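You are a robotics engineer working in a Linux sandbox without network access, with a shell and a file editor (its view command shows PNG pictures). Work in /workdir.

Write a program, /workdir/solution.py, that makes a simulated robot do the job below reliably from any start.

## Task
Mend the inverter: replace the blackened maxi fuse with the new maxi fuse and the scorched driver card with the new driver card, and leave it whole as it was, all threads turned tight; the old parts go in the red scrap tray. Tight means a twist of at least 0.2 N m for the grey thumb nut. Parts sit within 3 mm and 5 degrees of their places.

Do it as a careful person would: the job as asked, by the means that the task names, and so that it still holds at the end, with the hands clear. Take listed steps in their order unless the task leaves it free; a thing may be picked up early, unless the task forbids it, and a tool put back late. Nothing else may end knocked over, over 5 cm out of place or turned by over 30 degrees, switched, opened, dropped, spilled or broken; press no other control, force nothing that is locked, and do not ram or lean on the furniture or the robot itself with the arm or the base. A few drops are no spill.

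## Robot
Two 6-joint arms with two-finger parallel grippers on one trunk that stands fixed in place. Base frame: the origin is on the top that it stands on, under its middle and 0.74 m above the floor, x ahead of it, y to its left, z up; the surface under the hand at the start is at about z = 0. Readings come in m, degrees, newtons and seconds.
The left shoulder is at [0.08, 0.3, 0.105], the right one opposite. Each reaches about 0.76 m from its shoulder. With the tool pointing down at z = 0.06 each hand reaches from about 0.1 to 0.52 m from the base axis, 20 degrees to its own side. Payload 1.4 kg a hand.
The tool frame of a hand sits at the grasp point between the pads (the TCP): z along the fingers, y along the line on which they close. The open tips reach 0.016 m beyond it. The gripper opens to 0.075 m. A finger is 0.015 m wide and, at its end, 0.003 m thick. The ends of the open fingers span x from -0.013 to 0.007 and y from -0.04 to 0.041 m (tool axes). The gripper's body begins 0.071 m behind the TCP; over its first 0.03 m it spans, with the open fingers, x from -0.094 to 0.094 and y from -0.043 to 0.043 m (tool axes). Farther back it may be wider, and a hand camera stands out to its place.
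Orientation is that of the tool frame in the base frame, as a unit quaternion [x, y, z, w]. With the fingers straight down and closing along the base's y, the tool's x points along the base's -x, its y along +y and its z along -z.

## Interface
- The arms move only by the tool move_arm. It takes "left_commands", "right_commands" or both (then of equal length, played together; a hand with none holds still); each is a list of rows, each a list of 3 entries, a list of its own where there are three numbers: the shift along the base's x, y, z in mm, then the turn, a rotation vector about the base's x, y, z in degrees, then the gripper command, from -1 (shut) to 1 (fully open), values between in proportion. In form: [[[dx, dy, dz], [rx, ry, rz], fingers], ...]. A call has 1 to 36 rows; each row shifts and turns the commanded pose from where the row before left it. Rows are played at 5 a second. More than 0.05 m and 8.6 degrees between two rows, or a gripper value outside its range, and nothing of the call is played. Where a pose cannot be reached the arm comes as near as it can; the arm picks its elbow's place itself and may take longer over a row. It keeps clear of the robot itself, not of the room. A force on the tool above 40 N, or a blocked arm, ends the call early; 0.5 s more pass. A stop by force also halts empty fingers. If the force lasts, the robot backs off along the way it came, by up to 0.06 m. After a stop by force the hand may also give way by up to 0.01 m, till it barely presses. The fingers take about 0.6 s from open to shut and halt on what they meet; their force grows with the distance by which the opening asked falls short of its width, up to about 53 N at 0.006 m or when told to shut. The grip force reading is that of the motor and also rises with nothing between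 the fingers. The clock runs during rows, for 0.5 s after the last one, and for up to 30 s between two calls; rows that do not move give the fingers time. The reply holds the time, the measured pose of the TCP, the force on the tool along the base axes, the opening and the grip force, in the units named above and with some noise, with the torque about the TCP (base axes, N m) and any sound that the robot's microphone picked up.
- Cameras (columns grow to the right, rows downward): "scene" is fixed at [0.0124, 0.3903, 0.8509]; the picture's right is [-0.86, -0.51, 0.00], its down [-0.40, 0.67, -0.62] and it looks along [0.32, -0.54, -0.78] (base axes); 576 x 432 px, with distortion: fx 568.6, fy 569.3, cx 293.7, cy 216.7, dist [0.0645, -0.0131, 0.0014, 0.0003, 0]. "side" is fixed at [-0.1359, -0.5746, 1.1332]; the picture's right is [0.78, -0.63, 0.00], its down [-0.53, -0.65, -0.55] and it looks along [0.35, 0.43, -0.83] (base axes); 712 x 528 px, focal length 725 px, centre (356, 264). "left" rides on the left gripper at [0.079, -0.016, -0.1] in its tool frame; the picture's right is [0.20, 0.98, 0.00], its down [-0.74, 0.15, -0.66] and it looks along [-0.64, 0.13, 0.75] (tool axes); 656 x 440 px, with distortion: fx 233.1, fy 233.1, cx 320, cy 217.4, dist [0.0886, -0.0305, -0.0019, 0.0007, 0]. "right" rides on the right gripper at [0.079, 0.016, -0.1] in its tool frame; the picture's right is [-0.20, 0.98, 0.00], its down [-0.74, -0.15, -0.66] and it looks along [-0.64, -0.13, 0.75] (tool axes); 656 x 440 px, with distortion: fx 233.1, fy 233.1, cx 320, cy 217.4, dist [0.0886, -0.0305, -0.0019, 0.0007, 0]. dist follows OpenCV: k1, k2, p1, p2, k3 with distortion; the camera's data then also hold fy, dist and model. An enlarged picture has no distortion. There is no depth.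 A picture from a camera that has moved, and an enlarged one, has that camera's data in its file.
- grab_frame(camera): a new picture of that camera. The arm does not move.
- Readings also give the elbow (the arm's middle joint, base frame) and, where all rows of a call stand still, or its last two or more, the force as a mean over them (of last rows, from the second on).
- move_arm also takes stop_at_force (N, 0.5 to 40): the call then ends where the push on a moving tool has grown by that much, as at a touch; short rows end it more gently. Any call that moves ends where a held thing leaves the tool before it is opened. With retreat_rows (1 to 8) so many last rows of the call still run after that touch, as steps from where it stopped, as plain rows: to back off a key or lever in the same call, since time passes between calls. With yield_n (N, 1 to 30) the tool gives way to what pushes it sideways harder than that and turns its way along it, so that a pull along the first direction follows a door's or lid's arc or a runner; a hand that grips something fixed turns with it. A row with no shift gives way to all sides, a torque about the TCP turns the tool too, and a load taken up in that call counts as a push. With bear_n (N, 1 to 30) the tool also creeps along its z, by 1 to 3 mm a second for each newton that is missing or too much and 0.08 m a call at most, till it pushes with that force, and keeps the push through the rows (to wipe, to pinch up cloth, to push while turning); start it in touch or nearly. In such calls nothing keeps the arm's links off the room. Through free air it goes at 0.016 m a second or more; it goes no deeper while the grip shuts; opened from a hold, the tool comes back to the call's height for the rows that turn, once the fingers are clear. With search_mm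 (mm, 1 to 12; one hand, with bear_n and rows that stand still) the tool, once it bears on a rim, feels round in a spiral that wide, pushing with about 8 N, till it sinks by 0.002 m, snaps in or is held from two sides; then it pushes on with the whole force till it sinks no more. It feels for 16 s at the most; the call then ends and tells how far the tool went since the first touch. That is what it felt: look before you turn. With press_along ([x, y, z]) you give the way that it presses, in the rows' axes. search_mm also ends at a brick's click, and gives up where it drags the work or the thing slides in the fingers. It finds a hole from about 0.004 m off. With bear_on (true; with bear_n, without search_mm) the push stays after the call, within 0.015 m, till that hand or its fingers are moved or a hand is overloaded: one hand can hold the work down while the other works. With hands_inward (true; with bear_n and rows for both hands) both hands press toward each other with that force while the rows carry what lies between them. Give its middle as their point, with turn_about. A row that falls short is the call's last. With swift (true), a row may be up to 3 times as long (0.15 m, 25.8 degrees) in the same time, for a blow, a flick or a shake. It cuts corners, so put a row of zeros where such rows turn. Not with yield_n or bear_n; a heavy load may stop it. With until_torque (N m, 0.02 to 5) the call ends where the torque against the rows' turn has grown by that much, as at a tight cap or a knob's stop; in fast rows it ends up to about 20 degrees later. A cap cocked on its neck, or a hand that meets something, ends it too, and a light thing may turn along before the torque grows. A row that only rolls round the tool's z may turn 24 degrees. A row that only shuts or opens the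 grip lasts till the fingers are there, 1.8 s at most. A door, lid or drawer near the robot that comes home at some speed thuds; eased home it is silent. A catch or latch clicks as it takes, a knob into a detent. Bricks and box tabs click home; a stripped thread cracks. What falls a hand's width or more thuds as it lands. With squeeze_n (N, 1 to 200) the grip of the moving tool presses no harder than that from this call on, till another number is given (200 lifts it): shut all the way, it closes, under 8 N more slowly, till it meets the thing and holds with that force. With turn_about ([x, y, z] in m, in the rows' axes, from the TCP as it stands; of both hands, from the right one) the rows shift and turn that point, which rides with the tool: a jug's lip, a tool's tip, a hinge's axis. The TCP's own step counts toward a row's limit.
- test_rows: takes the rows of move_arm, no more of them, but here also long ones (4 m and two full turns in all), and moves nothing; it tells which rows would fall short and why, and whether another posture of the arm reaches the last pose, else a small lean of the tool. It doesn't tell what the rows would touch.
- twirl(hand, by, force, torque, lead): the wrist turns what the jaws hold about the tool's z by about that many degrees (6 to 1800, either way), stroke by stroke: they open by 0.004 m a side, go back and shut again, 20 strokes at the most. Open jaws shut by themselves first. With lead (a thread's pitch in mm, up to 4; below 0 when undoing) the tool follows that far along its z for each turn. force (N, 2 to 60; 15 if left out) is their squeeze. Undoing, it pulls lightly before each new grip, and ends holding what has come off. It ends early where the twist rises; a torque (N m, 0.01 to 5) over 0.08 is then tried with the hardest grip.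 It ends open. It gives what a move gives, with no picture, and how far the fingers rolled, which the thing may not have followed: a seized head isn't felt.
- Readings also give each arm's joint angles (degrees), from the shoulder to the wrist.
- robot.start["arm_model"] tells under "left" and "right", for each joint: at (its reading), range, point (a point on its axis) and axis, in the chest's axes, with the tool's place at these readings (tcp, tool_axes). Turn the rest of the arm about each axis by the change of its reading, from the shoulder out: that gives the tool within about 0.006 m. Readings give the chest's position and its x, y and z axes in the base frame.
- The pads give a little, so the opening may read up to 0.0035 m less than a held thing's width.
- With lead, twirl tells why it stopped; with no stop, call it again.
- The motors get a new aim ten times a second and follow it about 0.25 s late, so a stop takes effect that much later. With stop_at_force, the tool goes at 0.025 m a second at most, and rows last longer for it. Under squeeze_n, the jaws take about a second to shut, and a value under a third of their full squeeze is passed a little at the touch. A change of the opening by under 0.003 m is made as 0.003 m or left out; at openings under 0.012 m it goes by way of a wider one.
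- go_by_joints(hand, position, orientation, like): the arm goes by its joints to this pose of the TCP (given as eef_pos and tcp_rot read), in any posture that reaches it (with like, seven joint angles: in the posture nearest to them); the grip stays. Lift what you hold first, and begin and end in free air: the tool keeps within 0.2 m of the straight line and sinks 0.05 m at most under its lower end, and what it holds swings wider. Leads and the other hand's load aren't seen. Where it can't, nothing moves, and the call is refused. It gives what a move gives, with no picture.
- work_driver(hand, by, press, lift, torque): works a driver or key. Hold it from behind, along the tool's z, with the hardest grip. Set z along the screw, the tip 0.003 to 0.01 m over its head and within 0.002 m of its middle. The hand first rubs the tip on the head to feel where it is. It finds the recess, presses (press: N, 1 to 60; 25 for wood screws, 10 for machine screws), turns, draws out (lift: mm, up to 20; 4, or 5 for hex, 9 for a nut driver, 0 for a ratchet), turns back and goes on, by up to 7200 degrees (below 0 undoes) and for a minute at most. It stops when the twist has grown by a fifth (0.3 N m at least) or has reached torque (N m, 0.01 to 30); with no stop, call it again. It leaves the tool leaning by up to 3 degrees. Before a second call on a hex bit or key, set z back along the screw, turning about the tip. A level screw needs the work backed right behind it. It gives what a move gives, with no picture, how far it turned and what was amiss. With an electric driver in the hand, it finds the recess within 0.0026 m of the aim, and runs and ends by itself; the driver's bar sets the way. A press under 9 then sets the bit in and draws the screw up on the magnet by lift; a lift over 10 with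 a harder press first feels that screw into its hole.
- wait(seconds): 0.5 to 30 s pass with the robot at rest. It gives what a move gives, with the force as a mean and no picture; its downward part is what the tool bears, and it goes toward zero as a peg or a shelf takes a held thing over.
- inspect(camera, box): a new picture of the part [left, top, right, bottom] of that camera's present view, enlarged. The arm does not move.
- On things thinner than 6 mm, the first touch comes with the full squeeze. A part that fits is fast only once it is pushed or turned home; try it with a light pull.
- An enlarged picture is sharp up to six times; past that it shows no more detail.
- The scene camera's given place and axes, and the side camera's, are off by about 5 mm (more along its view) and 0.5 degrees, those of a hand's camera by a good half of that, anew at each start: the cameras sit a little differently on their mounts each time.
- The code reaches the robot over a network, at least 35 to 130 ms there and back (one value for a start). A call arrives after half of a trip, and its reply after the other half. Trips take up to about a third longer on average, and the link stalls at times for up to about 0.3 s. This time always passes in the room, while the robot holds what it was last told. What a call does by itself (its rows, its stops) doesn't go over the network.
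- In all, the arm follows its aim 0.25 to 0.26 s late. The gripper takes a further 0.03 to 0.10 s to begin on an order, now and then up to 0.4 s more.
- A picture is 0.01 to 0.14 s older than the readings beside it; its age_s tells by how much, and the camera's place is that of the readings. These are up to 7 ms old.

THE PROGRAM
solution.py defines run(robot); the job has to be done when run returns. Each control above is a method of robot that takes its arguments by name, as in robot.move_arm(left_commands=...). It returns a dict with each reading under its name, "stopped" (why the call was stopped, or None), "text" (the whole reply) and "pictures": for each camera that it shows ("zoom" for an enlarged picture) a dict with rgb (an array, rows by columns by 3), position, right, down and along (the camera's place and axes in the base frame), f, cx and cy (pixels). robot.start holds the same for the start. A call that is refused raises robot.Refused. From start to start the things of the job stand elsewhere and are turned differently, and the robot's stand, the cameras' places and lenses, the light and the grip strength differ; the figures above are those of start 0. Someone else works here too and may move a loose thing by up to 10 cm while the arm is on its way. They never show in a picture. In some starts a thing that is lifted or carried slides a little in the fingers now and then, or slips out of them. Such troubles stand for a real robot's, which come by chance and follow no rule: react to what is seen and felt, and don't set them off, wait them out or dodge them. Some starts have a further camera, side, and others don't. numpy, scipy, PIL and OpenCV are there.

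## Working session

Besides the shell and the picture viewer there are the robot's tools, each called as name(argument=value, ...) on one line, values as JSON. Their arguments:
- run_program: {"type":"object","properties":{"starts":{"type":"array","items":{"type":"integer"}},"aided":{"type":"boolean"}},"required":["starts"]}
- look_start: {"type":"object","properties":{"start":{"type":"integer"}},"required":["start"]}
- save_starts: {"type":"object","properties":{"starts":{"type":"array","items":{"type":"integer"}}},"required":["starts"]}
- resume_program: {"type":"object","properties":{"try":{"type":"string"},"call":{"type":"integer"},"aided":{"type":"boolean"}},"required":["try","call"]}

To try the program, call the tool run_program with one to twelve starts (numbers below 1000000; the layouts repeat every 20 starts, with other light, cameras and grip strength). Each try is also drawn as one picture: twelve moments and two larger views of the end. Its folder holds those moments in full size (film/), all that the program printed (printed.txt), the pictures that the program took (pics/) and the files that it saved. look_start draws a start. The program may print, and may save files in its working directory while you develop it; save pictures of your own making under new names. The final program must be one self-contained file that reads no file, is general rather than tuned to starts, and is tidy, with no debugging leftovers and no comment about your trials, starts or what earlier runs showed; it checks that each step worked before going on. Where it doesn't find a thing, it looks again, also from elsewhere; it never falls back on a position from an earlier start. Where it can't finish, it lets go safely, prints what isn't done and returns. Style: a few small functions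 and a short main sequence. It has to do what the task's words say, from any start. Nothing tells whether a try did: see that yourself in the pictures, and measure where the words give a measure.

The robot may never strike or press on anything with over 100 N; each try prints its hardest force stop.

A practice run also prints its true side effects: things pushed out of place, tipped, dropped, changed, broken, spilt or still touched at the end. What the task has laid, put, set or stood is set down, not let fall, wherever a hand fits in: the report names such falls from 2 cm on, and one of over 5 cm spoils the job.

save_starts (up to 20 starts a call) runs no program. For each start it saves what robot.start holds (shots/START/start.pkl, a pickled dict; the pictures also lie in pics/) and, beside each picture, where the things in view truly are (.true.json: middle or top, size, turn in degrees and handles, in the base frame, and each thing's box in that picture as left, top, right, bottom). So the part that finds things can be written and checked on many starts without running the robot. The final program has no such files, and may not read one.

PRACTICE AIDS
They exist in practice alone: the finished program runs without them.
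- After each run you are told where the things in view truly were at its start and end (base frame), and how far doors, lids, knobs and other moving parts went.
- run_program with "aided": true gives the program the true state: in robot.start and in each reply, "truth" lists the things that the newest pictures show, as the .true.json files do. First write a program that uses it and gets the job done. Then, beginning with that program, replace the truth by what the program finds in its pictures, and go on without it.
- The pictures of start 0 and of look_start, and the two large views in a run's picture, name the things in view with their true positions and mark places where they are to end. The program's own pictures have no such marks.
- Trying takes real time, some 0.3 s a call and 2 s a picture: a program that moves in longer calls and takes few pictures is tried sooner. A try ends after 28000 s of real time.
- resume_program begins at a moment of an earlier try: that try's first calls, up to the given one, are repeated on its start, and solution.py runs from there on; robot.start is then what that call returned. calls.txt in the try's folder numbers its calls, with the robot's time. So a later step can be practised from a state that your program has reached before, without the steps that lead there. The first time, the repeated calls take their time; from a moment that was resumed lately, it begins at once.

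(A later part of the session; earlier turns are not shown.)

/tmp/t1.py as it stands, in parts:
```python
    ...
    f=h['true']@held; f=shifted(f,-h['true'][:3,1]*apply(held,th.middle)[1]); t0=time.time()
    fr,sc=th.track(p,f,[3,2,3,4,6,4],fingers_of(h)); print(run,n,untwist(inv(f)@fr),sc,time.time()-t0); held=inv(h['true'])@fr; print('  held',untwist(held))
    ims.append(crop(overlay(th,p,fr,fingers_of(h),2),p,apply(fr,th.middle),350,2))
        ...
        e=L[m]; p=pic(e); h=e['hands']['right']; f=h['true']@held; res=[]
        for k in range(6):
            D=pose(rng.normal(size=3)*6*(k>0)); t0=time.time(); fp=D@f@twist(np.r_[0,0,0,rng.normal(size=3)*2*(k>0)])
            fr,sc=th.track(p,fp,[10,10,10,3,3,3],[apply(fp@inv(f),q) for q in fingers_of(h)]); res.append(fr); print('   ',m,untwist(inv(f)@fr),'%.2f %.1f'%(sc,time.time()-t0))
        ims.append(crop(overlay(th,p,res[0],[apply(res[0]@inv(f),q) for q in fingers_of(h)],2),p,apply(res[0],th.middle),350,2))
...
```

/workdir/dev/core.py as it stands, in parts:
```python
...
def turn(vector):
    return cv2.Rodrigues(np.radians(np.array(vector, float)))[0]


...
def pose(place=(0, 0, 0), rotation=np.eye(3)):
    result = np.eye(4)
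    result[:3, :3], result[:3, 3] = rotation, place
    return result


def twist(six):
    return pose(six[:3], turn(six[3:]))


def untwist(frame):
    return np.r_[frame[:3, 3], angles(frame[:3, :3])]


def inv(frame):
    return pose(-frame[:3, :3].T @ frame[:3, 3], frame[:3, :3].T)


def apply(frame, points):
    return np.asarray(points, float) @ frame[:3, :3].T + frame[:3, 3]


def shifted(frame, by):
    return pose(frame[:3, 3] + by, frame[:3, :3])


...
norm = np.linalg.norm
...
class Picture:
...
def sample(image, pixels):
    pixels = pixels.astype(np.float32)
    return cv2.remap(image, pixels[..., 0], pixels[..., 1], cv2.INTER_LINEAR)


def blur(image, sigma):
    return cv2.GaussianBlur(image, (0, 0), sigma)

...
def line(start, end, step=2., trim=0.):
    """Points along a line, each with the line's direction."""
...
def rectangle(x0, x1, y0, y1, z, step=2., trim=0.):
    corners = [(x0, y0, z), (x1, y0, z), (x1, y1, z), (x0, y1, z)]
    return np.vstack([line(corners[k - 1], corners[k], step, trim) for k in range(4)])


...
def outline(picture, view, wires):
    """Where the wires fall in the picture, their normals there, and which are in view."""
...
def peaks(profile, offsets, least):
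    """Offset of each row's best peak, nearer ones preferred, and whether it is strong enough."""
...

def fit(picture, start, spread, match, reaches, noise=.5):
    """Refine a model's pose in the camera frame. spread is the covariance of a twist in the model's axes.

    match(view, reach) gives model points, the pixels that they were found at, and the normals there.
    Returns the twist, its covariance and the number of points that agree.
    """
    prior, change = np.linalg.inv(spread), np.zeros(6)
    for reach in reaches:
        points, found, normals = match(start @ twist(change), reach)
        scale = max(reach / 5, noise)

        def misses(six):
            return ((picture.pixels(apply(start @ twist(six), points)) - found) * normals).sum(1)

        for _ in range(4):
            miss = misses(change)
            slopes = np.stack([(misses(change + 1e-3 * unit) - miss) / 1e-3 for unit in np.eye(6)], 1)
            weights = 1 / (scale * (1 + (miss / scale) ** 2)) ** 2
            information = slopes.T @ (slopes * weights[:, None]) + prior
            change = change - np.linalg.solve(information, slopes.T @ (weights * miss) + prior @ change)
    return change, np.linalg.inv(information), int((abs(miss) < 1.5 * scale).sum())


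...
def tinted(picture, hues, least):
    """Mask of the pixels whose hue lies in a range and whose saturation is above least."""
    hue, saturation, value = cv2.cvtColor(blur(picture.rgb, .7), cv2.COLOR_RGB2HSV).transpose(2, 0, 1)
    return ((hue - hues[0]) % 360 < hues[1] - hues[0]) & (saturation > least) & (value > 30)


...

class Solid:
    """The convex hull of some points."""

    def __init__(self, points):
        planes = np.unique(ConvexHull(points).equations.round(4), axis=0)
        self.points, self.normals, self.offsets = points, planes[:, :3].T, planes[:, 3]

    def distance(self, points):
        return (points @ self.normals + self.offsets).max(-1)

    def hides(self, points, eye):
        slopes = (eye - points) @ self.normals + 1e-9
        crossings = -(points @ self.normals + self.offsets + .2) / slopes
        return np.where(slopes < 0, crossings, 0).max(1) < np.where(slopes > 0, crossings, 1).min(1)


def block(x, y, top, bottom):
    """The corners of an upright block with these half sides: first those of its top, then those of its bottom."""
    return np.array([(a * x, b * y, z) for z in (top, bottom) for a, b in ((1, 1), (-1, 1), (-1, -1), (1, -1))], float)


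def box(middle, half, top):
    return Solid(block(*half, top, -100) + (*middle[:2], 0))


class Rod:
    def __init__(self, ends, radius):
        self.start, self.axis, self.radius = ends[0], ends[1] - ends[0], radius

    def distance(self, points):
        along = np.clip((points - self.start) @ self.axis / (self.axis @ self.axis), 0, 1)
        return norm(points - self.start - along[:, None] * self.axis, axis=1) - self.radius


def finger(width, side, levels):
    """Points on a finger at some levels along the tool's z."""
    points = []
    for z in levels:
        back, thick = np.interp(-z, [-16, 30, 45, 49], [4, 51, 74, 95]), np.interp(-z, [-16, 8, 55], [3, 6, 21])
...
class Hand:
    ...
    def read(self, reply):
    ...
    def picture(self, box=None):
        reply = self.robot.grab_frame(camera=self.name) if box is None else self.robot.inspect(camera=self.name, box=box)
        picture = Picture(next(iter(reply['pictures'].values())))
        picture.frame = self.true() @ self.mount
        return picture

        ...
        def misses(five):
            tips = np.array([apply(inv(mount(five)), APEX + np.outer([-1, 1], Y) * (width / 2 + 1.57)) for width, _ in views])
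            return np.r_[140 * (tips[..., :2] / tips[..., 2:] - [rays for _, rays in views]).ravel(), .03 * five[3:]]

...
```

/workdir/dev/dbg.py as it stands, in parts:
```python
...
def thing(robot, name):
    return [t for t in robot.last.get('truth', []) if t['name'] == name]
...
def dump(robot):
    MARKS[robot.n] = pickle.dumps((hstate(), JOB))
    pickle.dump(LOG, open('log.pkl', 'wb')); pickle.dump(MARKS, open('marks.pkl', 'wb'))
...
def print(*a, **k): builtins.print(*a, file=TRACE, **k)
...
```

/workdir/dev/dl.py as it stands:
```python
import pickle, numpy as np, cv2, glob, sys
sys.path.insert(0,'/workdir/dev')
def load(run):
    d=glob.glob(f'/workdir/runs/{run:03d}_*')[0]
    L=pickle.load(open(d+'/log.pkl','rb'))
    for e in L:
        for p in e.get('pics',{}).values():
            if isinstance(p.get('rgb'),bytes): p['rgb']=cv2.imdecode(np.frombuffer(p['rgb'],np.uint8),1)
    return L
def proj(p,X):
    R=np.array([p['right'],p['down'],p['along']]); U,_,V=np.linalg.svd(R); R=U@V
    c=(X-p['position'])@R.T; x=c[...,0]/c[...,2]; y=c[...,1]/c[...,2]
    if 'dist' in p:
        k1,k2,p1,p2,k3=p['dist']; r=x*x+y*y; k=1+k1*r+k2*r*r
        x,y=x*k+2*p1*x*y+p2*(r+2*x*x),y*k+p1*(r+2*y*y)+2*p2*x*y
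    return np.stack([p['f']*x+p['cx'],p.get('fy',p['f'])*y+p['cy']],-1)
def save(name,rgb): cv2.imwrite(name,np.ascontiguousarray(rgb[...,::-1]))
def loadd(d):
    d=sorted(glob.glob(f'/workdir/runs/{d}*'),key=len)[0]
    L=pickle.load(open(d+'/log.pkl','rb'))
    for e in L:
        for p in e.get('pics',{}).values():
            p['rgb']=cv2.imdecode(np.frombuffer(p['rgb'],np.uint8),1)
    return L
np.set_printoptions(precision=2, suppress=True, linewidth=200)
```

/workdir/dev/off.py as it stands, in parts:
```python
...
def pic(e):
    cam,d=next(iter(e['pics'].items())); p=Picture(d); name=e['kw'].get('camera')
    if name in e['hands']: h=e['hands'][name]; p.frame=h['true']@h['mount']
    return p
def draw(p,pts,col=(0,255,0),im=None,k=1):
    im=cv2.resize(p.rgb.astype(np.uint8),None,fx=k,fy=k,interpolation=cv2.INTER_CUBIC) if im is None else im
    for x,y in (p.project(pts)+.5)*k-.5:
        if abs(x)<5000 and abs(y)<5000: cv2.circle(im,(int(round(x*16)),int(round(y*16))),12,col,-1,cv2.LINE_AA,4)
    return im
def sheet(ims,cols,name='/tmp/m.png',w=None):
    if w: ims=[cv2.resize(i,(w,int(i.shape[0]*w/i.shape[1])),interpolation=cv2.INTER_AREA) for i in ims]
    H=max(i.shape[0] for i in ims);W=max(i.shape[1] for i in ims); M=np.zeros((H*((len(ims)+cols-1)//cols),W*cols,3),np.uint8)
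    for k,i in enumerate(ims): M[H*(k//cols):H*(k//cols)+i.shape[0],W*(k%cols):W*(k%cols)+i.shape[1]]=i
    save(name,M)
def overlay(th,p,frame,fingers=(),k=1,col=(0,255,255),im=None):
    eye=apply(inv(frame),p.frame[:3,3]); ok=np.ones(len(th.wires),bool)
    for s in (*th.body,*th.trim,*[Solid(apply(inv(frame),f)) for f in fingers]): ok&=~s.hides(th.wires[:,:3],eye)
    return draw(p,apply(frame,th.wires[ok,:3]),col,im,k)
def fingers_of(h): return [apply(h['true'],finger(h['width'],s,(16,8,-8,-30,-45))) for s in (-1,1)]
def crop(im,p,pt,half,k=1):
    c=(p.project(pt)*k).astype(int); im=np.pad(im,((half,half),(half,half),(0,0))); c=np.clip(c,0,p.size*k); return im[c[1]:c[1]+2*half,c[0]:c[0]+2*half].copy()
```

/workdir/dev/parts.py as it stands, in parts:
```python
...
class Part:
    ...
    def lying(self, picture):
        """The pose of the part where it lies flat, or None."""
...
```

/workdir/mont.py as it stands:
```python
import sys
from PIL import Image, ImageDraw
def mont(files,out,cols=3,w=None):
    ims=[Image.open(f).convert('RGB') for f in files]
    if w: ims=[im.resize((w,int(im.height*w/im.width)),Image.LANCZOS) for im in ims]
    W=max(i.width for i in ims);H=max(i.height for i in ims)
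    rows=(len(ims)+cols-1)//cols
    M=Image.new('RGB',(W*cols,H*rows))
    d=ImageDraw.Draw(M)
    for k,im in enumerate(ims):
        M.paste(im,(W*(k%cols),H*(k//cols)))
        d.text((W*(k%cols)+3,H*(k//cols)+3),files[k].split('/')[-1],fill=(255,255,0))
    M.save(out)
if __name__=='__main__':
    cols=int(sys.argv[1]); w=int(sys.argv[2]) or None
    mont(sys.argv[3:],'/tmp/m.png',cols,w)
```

View /tmp/m.png

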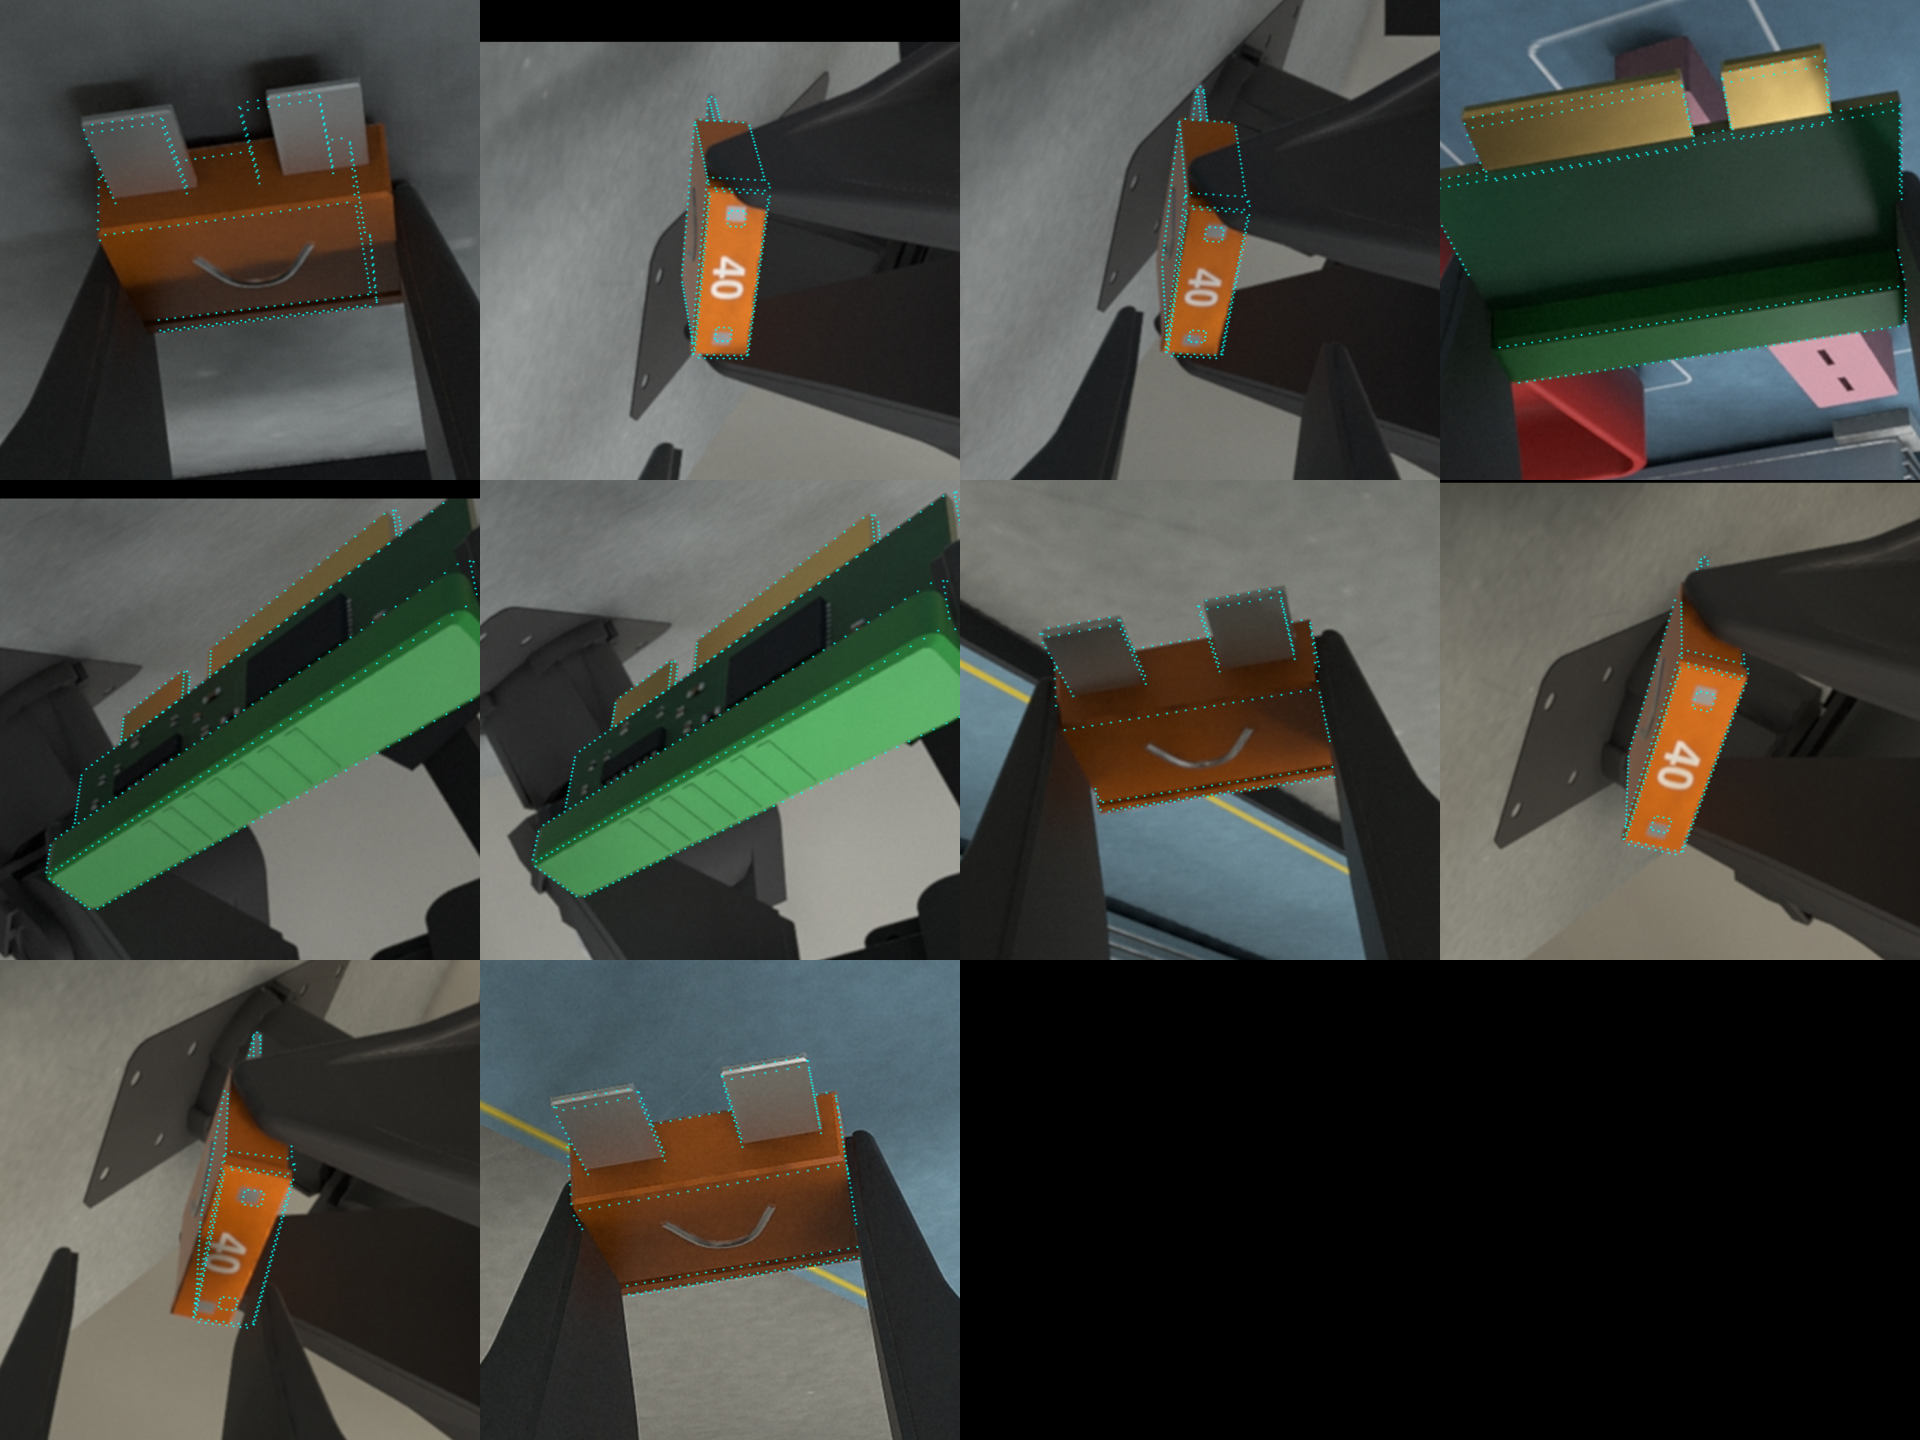

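```bash
cd /workdir; python3 - <<'E'
s=open('dev/core.py').read()
a=s.index("class Solid:"); b=s.index("class Rod:")
s=s[:a]+'''class Solid:
    """The convex hull of some points."""

    def __init__(self, points):
        self.points, self.hull = points, ConvexHull(points)
        planes = np.unique(self.hull.equations.round(4), axis=0)
        self.normals, self.offsets = planes[:, :3].T, planes[:, 3]

    def distance(self, points):
        return (points @ self.normals + self.offsets).max(-1)

    def hides(self, points, eye):
        slopes = (eye - points) @ self.normals + 1e-9
        crossings = -(points @ self.normals + self.offsets + .05) / slopes
        return np.where(slopes < 0, crossings, 0).max(1) < np.where(slopes > 0, crossings, 1).min(1)

    def wires(self, step):
        """Points along the edges, each with the edge's direction and the normals of the faces beside it."""
        faces, normals, wires = self.hull.simplices, self.hull.equations[:, :3], []
        for one, others in enumerate(self.hull.neighbors):
            for other in others[(others > one) & (normals[others] @ normals[one] < .999)]:
                points = line(*self.points[np.intersect1d(faces[one], faces[other])], step)
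                wires.append(np.c_[points, np.tile(np.r_[normals[one], normals[other]], (len(points), 1))])
        return np.vstack(wires)


def block(x, y, top, bottom, radius=0., bevel=0.):
    """Points on an upright block with half sides x and y, its corners rounded and its rims bevelled."""
    return np.array([(a * (x - radius + (radius - inset) * np.cos(angle)), b * (y - radius + (radius - inset) * np.sin(angle)), z)
                     for z, inset in {(top, bevel), (top - bevel, 0), (bottom + bevel, 0), (bottom, bevel)}
                     for a in (-1, 1) for b in (-1, 1) for angle in np.linspace(0, np.pi / 2, 4 if radius else 1)])


def box(middle, half, top):
    return Solid(block(*half, top, -100) + (*middle[:2], 0))


'''+s[b:]
open('dev/core.py','w').write(s)
E
cat > dev/things.py <<'E'

# ---------------------------------------------------------------- the things


class Thing:
    """A loose thing. Its frame is at the middle of its top, and has the inverter's axes where it belongs.

    body lists the blocks that have its colour, trim the other blocks, and marks the wires of what is drawn on it.
    """

    def __init__(self, name, colour, seat, body, trim=(), marks=(), step=1.):
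        self.name, self.colour, self.seat = name, colour, pose(seat)
        self.body, self.trim = [Solid(points) for points in body], [Solid(points) for points in trim]
        wires = [solid.wires(step) for solid in self.body + self.trim] + [np.c_[mark, 0 * mark] for mark in marks]
        self.wires = np.vstack(wires)
        self.coloured = np.arange(len(self.wires)) < sum(map(len, wires[:len(body)]))
        self.size, self.middle = np.ptp(self.wires[:, :3], axis=0), Z * np.vstack(body)[:, 2].min() / 2
        self.frame = self.seat

    @property
    def place(self):
        return apply(self.frame, self.middle)

    def distance(self, points):
        return np.min([solid.distance(apply(inv(self.frame), points)) for solid in self.body + self.trim], 0)

    def silhouette(self, picture, view, solids=None):
        shape = np.zeros(picture.rgb.shape[:2], np.float32)
        for solid in self.body if solids is None else solids:
            cv2.fillConvexPoly(shape, cv2.convexHull(np.int32(16 * picture.pixels(apply(view, solid.points)))), 1, shift=4)
        return shape

    def visible(self, eye, screens):
        """Which wires show as edges from a point."""
        points, one, other = self.wires[:, :3], self.wires[:, 6:9], self.wires[:, 9:]
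        facing = np.c_[((eye - points) * one).sum(1), ((eye - points) * other).sum(1)] >= 0
        shown = np.where((one * other).sum(1) < .5, facing.any(1), facing[:, 0] != facing[:, 1])
        for solid in (*self.body, *self.trim, *screens):
            shown[shown] = ~solid.hides(points[shown], eye)
        return shown

    def match(self, picture, frame, spread, starts, screens=()):
        """Fit the wires to a picture from several starting poses; returns the best pose and how well it agrees."""
        colour, smooth = blur(self.colour(picture).astype(np.float32), 1), np.log(blur(picture.rgb, 1) + 30)

        def edges(view, reach):
            shown = self.visible(inv(view)[:3, 3], screens)
            pixels, normals, seen = outline(picture, view, self.wires[shown])
            offsets, edges.total = np.arange(-reach, reach + .1, .5), seen.sum()
            across = pixels[:, None] + normals[:, None] * offsets[:, None]
            if reach > 10:
                inner = sample(self.silhouette(picture, view), pixels[:, None] + normals[:, None] * [[-2], [2]])
                side = (inner[:, 1] - inner[:, 0]).round() * self.coloured[shown]
                profile = np.gradient(sample(colour, across), axis=1) * side[:, None]
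            else:
                profile = 2 * np.minimum(norm(np.gradient(sample(smooth, across), axis=1), axis=2), 1)
            offset, strong = peaks(profile, offsets, .06)
            return self.wires[shown][seen & strong, :3], (pixels + normals * offset[:, None])[seen & strong], normals[seen & strong]

        def attempt(start, reaches):
            change, _, count = fit(picture, view, np.diag(np.square(spread)), edges, reaches, 1, untwist(inv(frame) @ start))
            shape = self.silhouette(picture, view @ twist(change))
            stray = (colour * (cv2.dilate(shape, np.ones((31, 31))) - cv2.dilate(shape, None))).sum() / (shape.sum() + 1)
            return frame @ twist(change), count / max(edges.total, 20) - 2 * stray - .003 * ((change / spread) ** 2).sum()

        view = inv(picture.frame) @ frame
        return max((attempt(start, reaches) for start in starts for reaches in ((24, 12, 6, 4, 3), (8, 6, 4, 3))),
                   key=lambda entry: entry[1])

    def track(self, picture, frame, spread, fingers=(), tries=10):
        """The pose at which the thing is seen near an expected one, and how well the picture agrees."""
        screens, starts = [Solid(apply(inv(frame), points)) for points in fingers], [frame]
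        colour = np.pad(self.colour(picture)[::2, ::2].astype(np.float32) - .3, 100)
        for change in np.random.default_rng(0).uniform(-1.5, 1.5, (tries, 6)) * spread:
            away = apply(frame, self.middle) - picture.frame[:3, 3]
            start = shifted(frame @ twist(change * [0, 0, 0, 1, 1, 1]), away * (frame[:3, :3] @ change[:3] @ away) / (away @ away))
            view = inv(picture.frame) @ start
            shape = self.silhouette(picture, view) * (1 - .7 * self.silhouette(picture, view, screens))
            shift = 2 * np.array(cv2.minMaxLoc(cv2.matchTemplate(colour, blur(shape, 3)[::2, ::2], cv2.TM_CCORR))[3]) - 200
            starts.append(shifted(start, picture.frame[:3, :2] @ (shift * apply(view, self.middle)[2] / picture.focal)))
        return self.match(picture, frame, np.array(spread), starts, screens)


def hue(low, high, least=.33):
    return lambda picture: tinted(picture, (low, high), least)


FUSE = Thing('fuse', hue(10, 40, .25), (-23.5, 30, 54), [block(4.45, 14.6, 0, -3), block(4.25, 14.1, -1, -21.6)],
             [block(.45, 4, -21, -34) + y * Y for y in (-8, 8)], [rectangle(-1.25, 1.25, y - 1.25, y + 1.25, 0, .8) for y in (-10, 10)])
CARD = Thing('card', hue(95, 165), (-21.5, -24, 61), [block(6, 25, 0, -9, 2, .7), block(.8, 25, -8, -32)],
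             [block(.8, half, -31, -40) + y * Y for y, half in ((-13, 5), (7, 11))])
E
python3 - <<'E'
s=open('/workdir/dev/core.py').read()
s=s.replace("def fit(picture, start, spread, match, reaches, noise=.5):","def fit(picture, start, spread, match, reaches, noise=.5, change=np.zeros(6)):")
s=s.replace("    prior, change = np.linalg.inv(spread), np.zeros(6)\n","    prior = np.linalg.inv(spread)\n")
a=s.index("        def misses(six):"); b=s.index("            weights = 1 / (scale")
s=s[:a]+'''        for _ in range(4):
            view = start @ twist(change)
            local = apply(view, points)
            pixels = picture.pixels(local)
            miss = ((pixels - found) * normals).sum(1)
            pull = ((picture.pixels(local + .01 * view[:3, :3].T[:, None]) - pixels) * normals).sum(2).T / .01
            slopes = np.c_[pull @ turn(change[3:]).T, np.radians(np.cross(points, pull))]
'''+s[b:]
s=s.replace("        scale = max(reach / 5, noise)\n\n","        scale = max(reach / 5, noise)\n")
open('/workdir/dev/core.py','w').write(s)
s=open('/workdir/dev/off.py').read()
a=s.index("def overlay"); b=s.index("def fingers_of")
s=s[:a]+'''def overlay(th,p,frame,fingers=(),k=1,col=(0,255,255),im=None):
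    ok=th.visible(apply(inv(frame),p.frame[:3,3]),[Solid(apply(inv(frame),f)) for f in fingers])
    return draw(p,apply(frame,th.wires[ok,:3]),col,im,k)
'''+s[b:]
open('/workdir/dev/off.py','w').write(s)
E
export PYTHONPATH=$PYTHONPATH:/workdir/dev; sed -i 's/\[10,10,10,3,3,3\]/[10,10,10,4,4,4]/; s/range(6)/range(4)/; s/\[3,2,3,4,6,4\]/[4,1.5,4,2,6,2]/' /tmp/t1.py;  python3 /tmp/t1.py
```

```text
016_start25 42 [ 1.73 -0.58 -5.13  2.6  -7.34 -0.99] 0.4480296031179855 0.48709821701049805
  held [ -6.52  -0.51  19.78   1.84 -67.29   2.63]
    51 [-16.91  -6.35 -12.98  -3.11   5.04  -0.04] 0.54 0.5
    51 [-16.96  -6.07 -13.1   -3.99   4.94   0.09] 0.55 0.5
    51 [-16.75  -5.65 -12.3   -6.73   4.9    0.55] 0.54 0.5
    51 [-16.92  -6.48 -12.97  -2.65   5.05  -0.12] 0.52 0.5
    54 [-14.07  -7.27 -11.09  -1.07   9.     2.69] 0.14 0.5
    54 [-13.93  -6.81 -11.55  -1.34   8.05  -0.38] 0.21 0.5
    54 [-18.78  -0.79  -2.61   4.06  -7.93  -3.15] 0.11 0.5
    54 [ -8.58 -23.19  14.38   1.41   6.43   5.3 ] 0.18 0.5
016_start25 118 [ 1.57  0.52  3.92 -1.63 -0.54 -1.41] 0.5234764935429993 0.544050931930542
  held [  -9.32   -0.55   14.87  104.72    2.53 -145.7 ]
    127 [16.25  1.9   4.68  0.22 -1.42  1.4 ] 0.72 0.6
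    127 [16.26  1.88  4.67  0.25 -1.42  1.42] 0.72 0.5
    127 [16.31  1.84  4.6   0.25 -1.4   1.42] 0.74 0.5
    127 [16.12  1.93  4.83  0.34 -1.49  1.47] 0.73 0.5
    130 [15.35  1.73  2.93 -0.47 -1.63  0.85] 0.71 0.5
    130 [15.81  0.8   2.37  0.44 -1.45  1.47] 0.75 0.5
    130 [15.31  1.68  2.99 -0.35 -1.65  0.88] 0.68 0.5
    130 [15.85  0.78  2.33  0.43 -1.43  1.47] 0.70 0.5
016_start31 55 [-0.97  0.27 -2.87 -0.48  1.22  0.44] 0.6080151180499371 0.4981236457824707
  held [-10.27   0.28  17.56  -0.38 -63.52  -0.35]
    64 [-10.43  -9.49  -4.58  -0.19  -0.11  -0.46] 0.52 0.4
    64 [-10.44  -9.46  -4.63  -0.19  -0.13  -0.44] 0.52 0.4
    64 [-10.43  -9.48  -4.6   -0.2   -0.11  -0.46] 0.51 0.4
    64 [-10.05 -11.    -2.98   1.28   0.26  -0.59] 0.53 0.4
    67 [ -8.68 -11.71  -1.11  -1.83   1.31  -0.3 ] 0.29 0.5
    67 [ 5.44  7.24  0.98 -2.41 -1.6   2.79] 0.35 0.5
    67 [ -8.65 -11.83  -0.96  -1.93   1.4   -0.34] 0.29 0.5
    67 [ -8.68 -11.7   -1.1   -1.86   1.31  -0.33] 0.25 0.4
016_start22 105 [-0.16  0.03 -6.29 -0.08  0.93  7.62] 0.49314153609817507 0.37634968757629395
  held [ -6.78   0.06  16.91   1.38 -63.3   -2.19]
```

View /tmp/m.png

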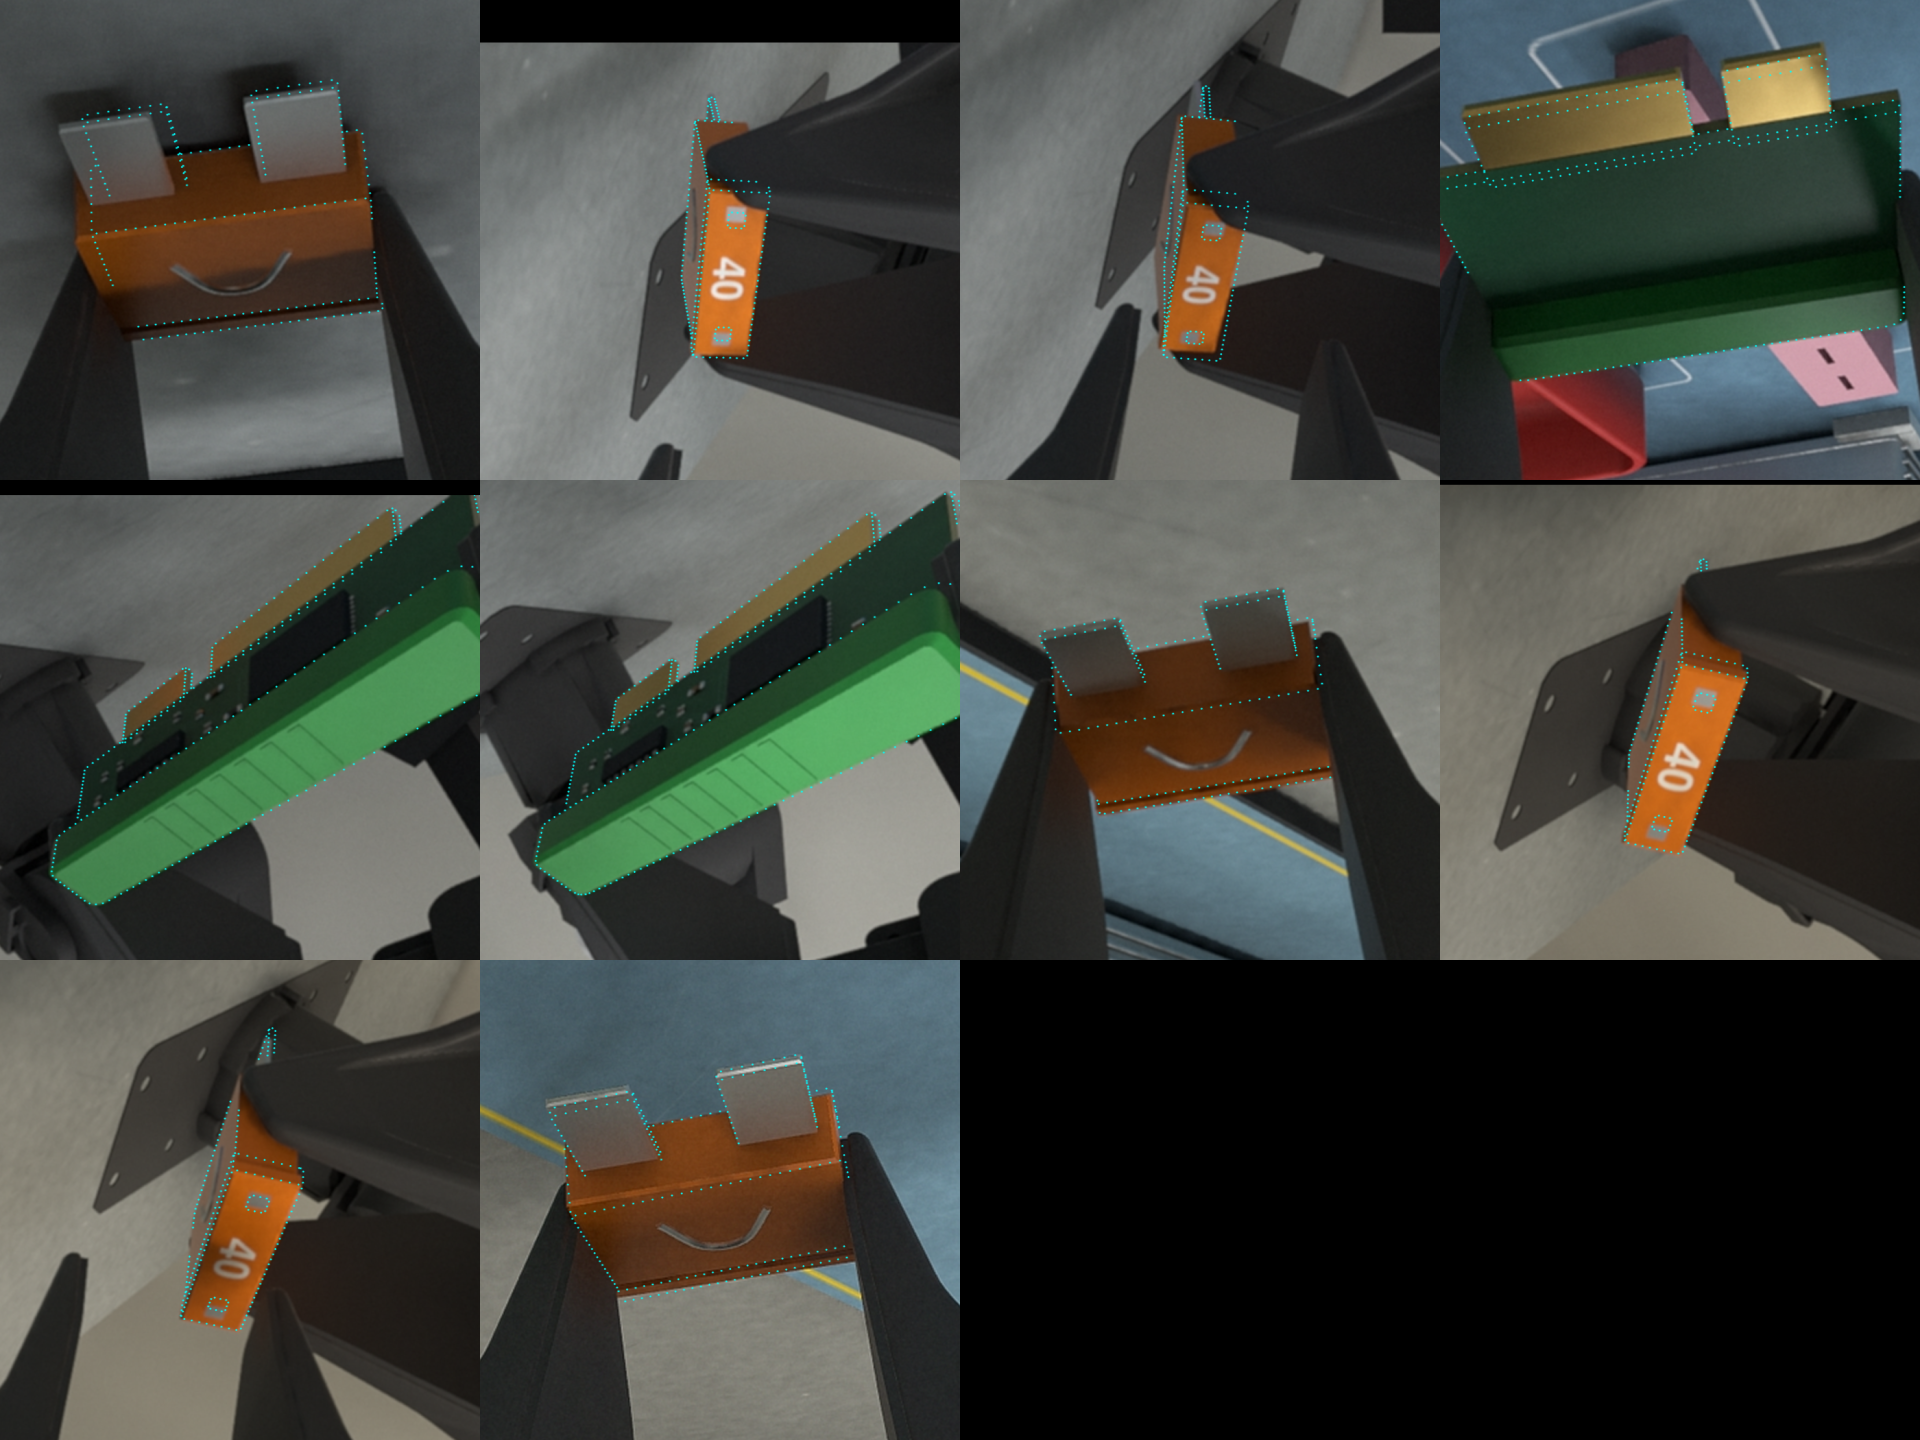

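```bash
cd /workdir; export PYTHONPATH=$PYTHONPATH:/workdir/dev; sed -i 's/(one \* other).sum(1) < .5/(one * other).sum(1) < .75/' dev/things.py; cat >> dev/things.py <<'E'
E
cat > /tmp/t2.py <<'E'
from off import *
import time
exec(open('/workdir/dev/parts.py').read()); OF,OC=FUSE,CARD
exec(open('/workdir/dev/things.py').read())
data={'fuse':[],'card':[]}
for run in sorted(glob.glob('/workdir/runs/015_*')):
    for e in loadd(run.split('/')[-1]):
        if e['call']=='inspect' and e['tag'].startswith('new'):
            o,th=(OF,FUSE) if 'fuse' in e['tag'] else (OC,CARD); p=pic(e); f=o.lying(p)
            if f is None: continue
            fr,sc=th.track(p,f,[4,4,4,3,3,3],tries=4); data[th.name].append((e['pics'],p.frame,fr,[],sc))
cases=[('016_start25',FUSE,42,[-12.11,0.48,-20.66,1.19,60.01,-2.06],(51,)),('016_start25',CARD,118,[12.82,-0.2,-9.55,-105.33,0.83,145.06],(127,130)),
('016_start31',FUSE,55,[-12.46,-0.11,-19.65,-0.3,64.74,0.47],(64,)),('016_start22',FUSE,105,[-12.24,-2.18,-19.75,-5.65,64.07,9.],())]
for run,th,n,g,takes in cases:
    L={e['n']:e for e in loadd(run)}; e=L[n]; p=pic(e); h=e['hands']['right']; held=inv(twist(np.array(g,float)))
    f=h['true']@held; f=shifted(f,-h['true'][:3,1]*apply(held,th.middle)[1])
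    fr,sc=th.track(p,f,[10,2,10,3,6,3],fingers_of(h),30); held=inv(h['true'])@fr; data[th.name].append((e['pics'],p.frame,fr,fingers_of(h),sc)); print(n,untwist(held),sc)
    for m in takes:
        e=L[m]; p=pic(e); h=e['hands']['right']; f=h['true']@held
        fr,sc=th.track(p,f,[10,10,10,4,4,4],fingers_of(h),30); data[th.name].append((e['pics'],p.frame,fr,[apply(fr@inv(f),q) for q in fingers_of(h)],sc)); print(m,sc)
for k in data: print(k,np.array([d[-1] for d in data[k]]))
pickle.dump(data,open('/tmp/dims.pkl','wb'))
E
python3 /tmp/t2.py
cat > /tmp/t3.py <<'E'
from off import *
import sys
exec(open('/workdir/dev/things.py').read())
data=pickle.load(open('/tmp/dims.pkl','rb')); which=sys.argv[1]
def fuse(v): return Thing('fuse',hue(10,40,.25),(0,0,0),[block(v[0],14.6,0,-v[1]),block(v[2],v[3],-1,-v[4])],[block(v[5],v[6],-21,-v[7])+y*Y for y in(-v[8],v[8])],[rectangle(-v[9],v[9],y-v[11],y+v[11],0,.8) for y in(-v[10],v[10])])
def card(v): return Thing('card',hue(95,165),(0,0,0),[block(v[0],25,0,-v[1],v[2],v[3]),block(v[4],v[5],-8,-v[6])],[block(v[7],(b-a)/2,-31,-v[8])+(a+b)/2*Y for a,b in((v[9],v[10]),(v[11],v[12]))])
make,v={'fuse':(fuse,[4.45,3,4.25,14.1,21.6,.45,4,34,8,1.25,10,1.25]),'card':(card,[6,9,2,.7,.8,25,32,.8,40,-18,-8,-4,18])}[which]; v=np.array(v,float)
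D=[]
for pics,pf,fr,fing,sc in data[which]:
    if sc<.35: continue
    p=Picture(next(iter(pics.values()))); p.frame=pf; sm=np.log(blur(p.rgb,1)+30)
    D.append([p,fr,[Solid(apply(inv(fr),q)) for q in fing],sm,4 if fing else 1])
from scipy.optimize import minimize
def strength(th,d,fr,shown=None):
    p,_,scr,sm,w=d; view=inv(p.frame)@fr
    if shown is None: shown=th.visible(inv(view)[:3,3],scr)
    px,n,seen=outline(p,view,th.wires[shown]); a=sample(sm,px[:,None]+n[:,None]*np.array([[-.75],[.75]]))
    return np.sqrt(norm(a[:,1]-a[:,0],axis=1)).mean()
def score(v,keep=False):
    th=make(v); tot=0
    for d in D:
        p,fr,scr,sm,w=d; shown=th.visible(apply(inv(fr),p.frame[:3,3]),scr); W=th.wires[shown]
        def edges(view,reach):
            px,n,seen=outline(p,view,W); off=np.arange(-reach,reach+.1,.5)
            o,s=peaks(2*norm(np.gradient(sample(sm,px[:,None]+n[:,None]*off[:,None]),axis=1),axis=2),off,.05)
            return W[seen&s,:3],(px+n*o[:,None])[seen&s],n[seen&s]
        c,_,cnt=fit(p,inv(p.frame)@fr,np.diag(np.square([3,3,3,2,2,2])),edges,(4,3),1); f2=fr@twist(c); tot+=w*strength(th,d,f2,shown)
        if keep: d[1]=f2
    return tot
best=score(v,True); print(len(D),best)
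for step in (.4,.4,.2,.2,.1,.1):
    for k in range(len(v)):
        for s in (step,-step):
            u=v.copy(); u[k]+=s
            if which=='card' and (u[3]>u[2] or u[3]<.1): continue
            b=score(u)
            if b>best: best,v=b,u; break
    best=score(v,True); print(step,best,v)
th=make(v); ims=[crop(overlay(th,d[0],d[1],[apply(d[1],s.points) for s in d[2]],2),d[0],apply(d[1],th.middle),300 if which=='fuse' else 420,2) for d in D[-8:]]
sheet(ims,4,f'/tmp/{which}.png',w=490)
E
(python3 /tmp/t3.py fuse &  python3 /tmp/t3.py card; wait); python3 mont.py 1 1960 /tmp/fuse.png /tmp/card.png
```

```text
42 [ -0.96  -0.63  12.73   2.16 -62.24   2.66] 0.7165653532100398
51 0.6426798016867729
118 [  -9.3    -0.56   15.02  104.52    2.55 -145.84] 0.5044290264817699
127 0.8125356975618763
130 0.8091123550441366
55 [-10.25   0.29  17.52  -0.39 -63.52  -0.34] 0.6142765105091039
64 0.5297068061069762
105 [ -6.52   0.08  16.72   0.32 -62.86  -0.4 ] 0.5513875961273275
fuse [0.8  0.77 0.75 0.67 0.77 0.82 0.63 0.69 0.53 0.7  0.77 0.73 0.76 0.78 0.68 0.76 0.81 0.78 0.84 0.54 0.72 0.64 0.61 0.53 0.55]
card [0.71 0.73 0.75 0.71 0.72 0.72 0.72 0.89 0.71 0.78 0.79 0.76 0.73 0.71 0.66 0.79 0.69 0.83 0.74 0.73 0.5  0.81 0.81]
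25 18.729885
0.4 18.9641 [ 4.45  3.    3.85 14.1  21.6   0.05  4.   34.    8.4   1.25 10.    0.85]
0.4 19.46535 [ 4.45  3.    3.85 14.1  21.6   0.45  4.   33.6   8.4   0.85 10.4   0.45]
0.2 20.138298 [ 4.45  3.    3.85 14.3  21.6   0.25  4.2  33.8   8.4   1.05 10.4   0.45]
0.2 20.214544 [ 4.45  3.    4.05 14.3  21.8   0.25  4.2  33.8   8.4   1.05 10.6   0.45]
0.1 20.386395 [ 4.45  2.9   3.95 14.4  21.7   0.15  4.2  33.9   8.4   1.15 10.6   0.35]
0.1 20.410217 [ 4.45  2.9   4.05 14.4  21.7   0.15  4.2  33.9   8.4   1.15 10.6   0.45]
23 13.755364
0.4 14.265925 [  6.    9.    1.6   0.7   1.2  25.   32.    0.8  40.  -18.   -8.   -4.   18. ]
0.4 14.283211 [  6.    9.    1.6   0.7   1.2  25.   32.    0.8  39.6 -18.4  -8.   -4.   18. ]
0.2 15.304276 [  6.    9.    1.6   0.9   1.   25.   32.    0.8  39.8 -18.2  -8.   -4.   18. ]
0.2 15.424326 [  6.2   9.    1.8   0.9   1.   25.   32.    0.8  39.6 -18.2  -8.   -4.2  18. ]
0.1 15.546526 [  6.2   9.    1.8   0.9   0.9  25.   31.9   0.8  39.5 -18.1  -8.   -4.1  18. ]
0.1 15.571224 [  6.1   9.    1.7   0.9   0.9  25.   31.9   0.8  39.5 -18.1  -7.9  -4.1  18. ]
```

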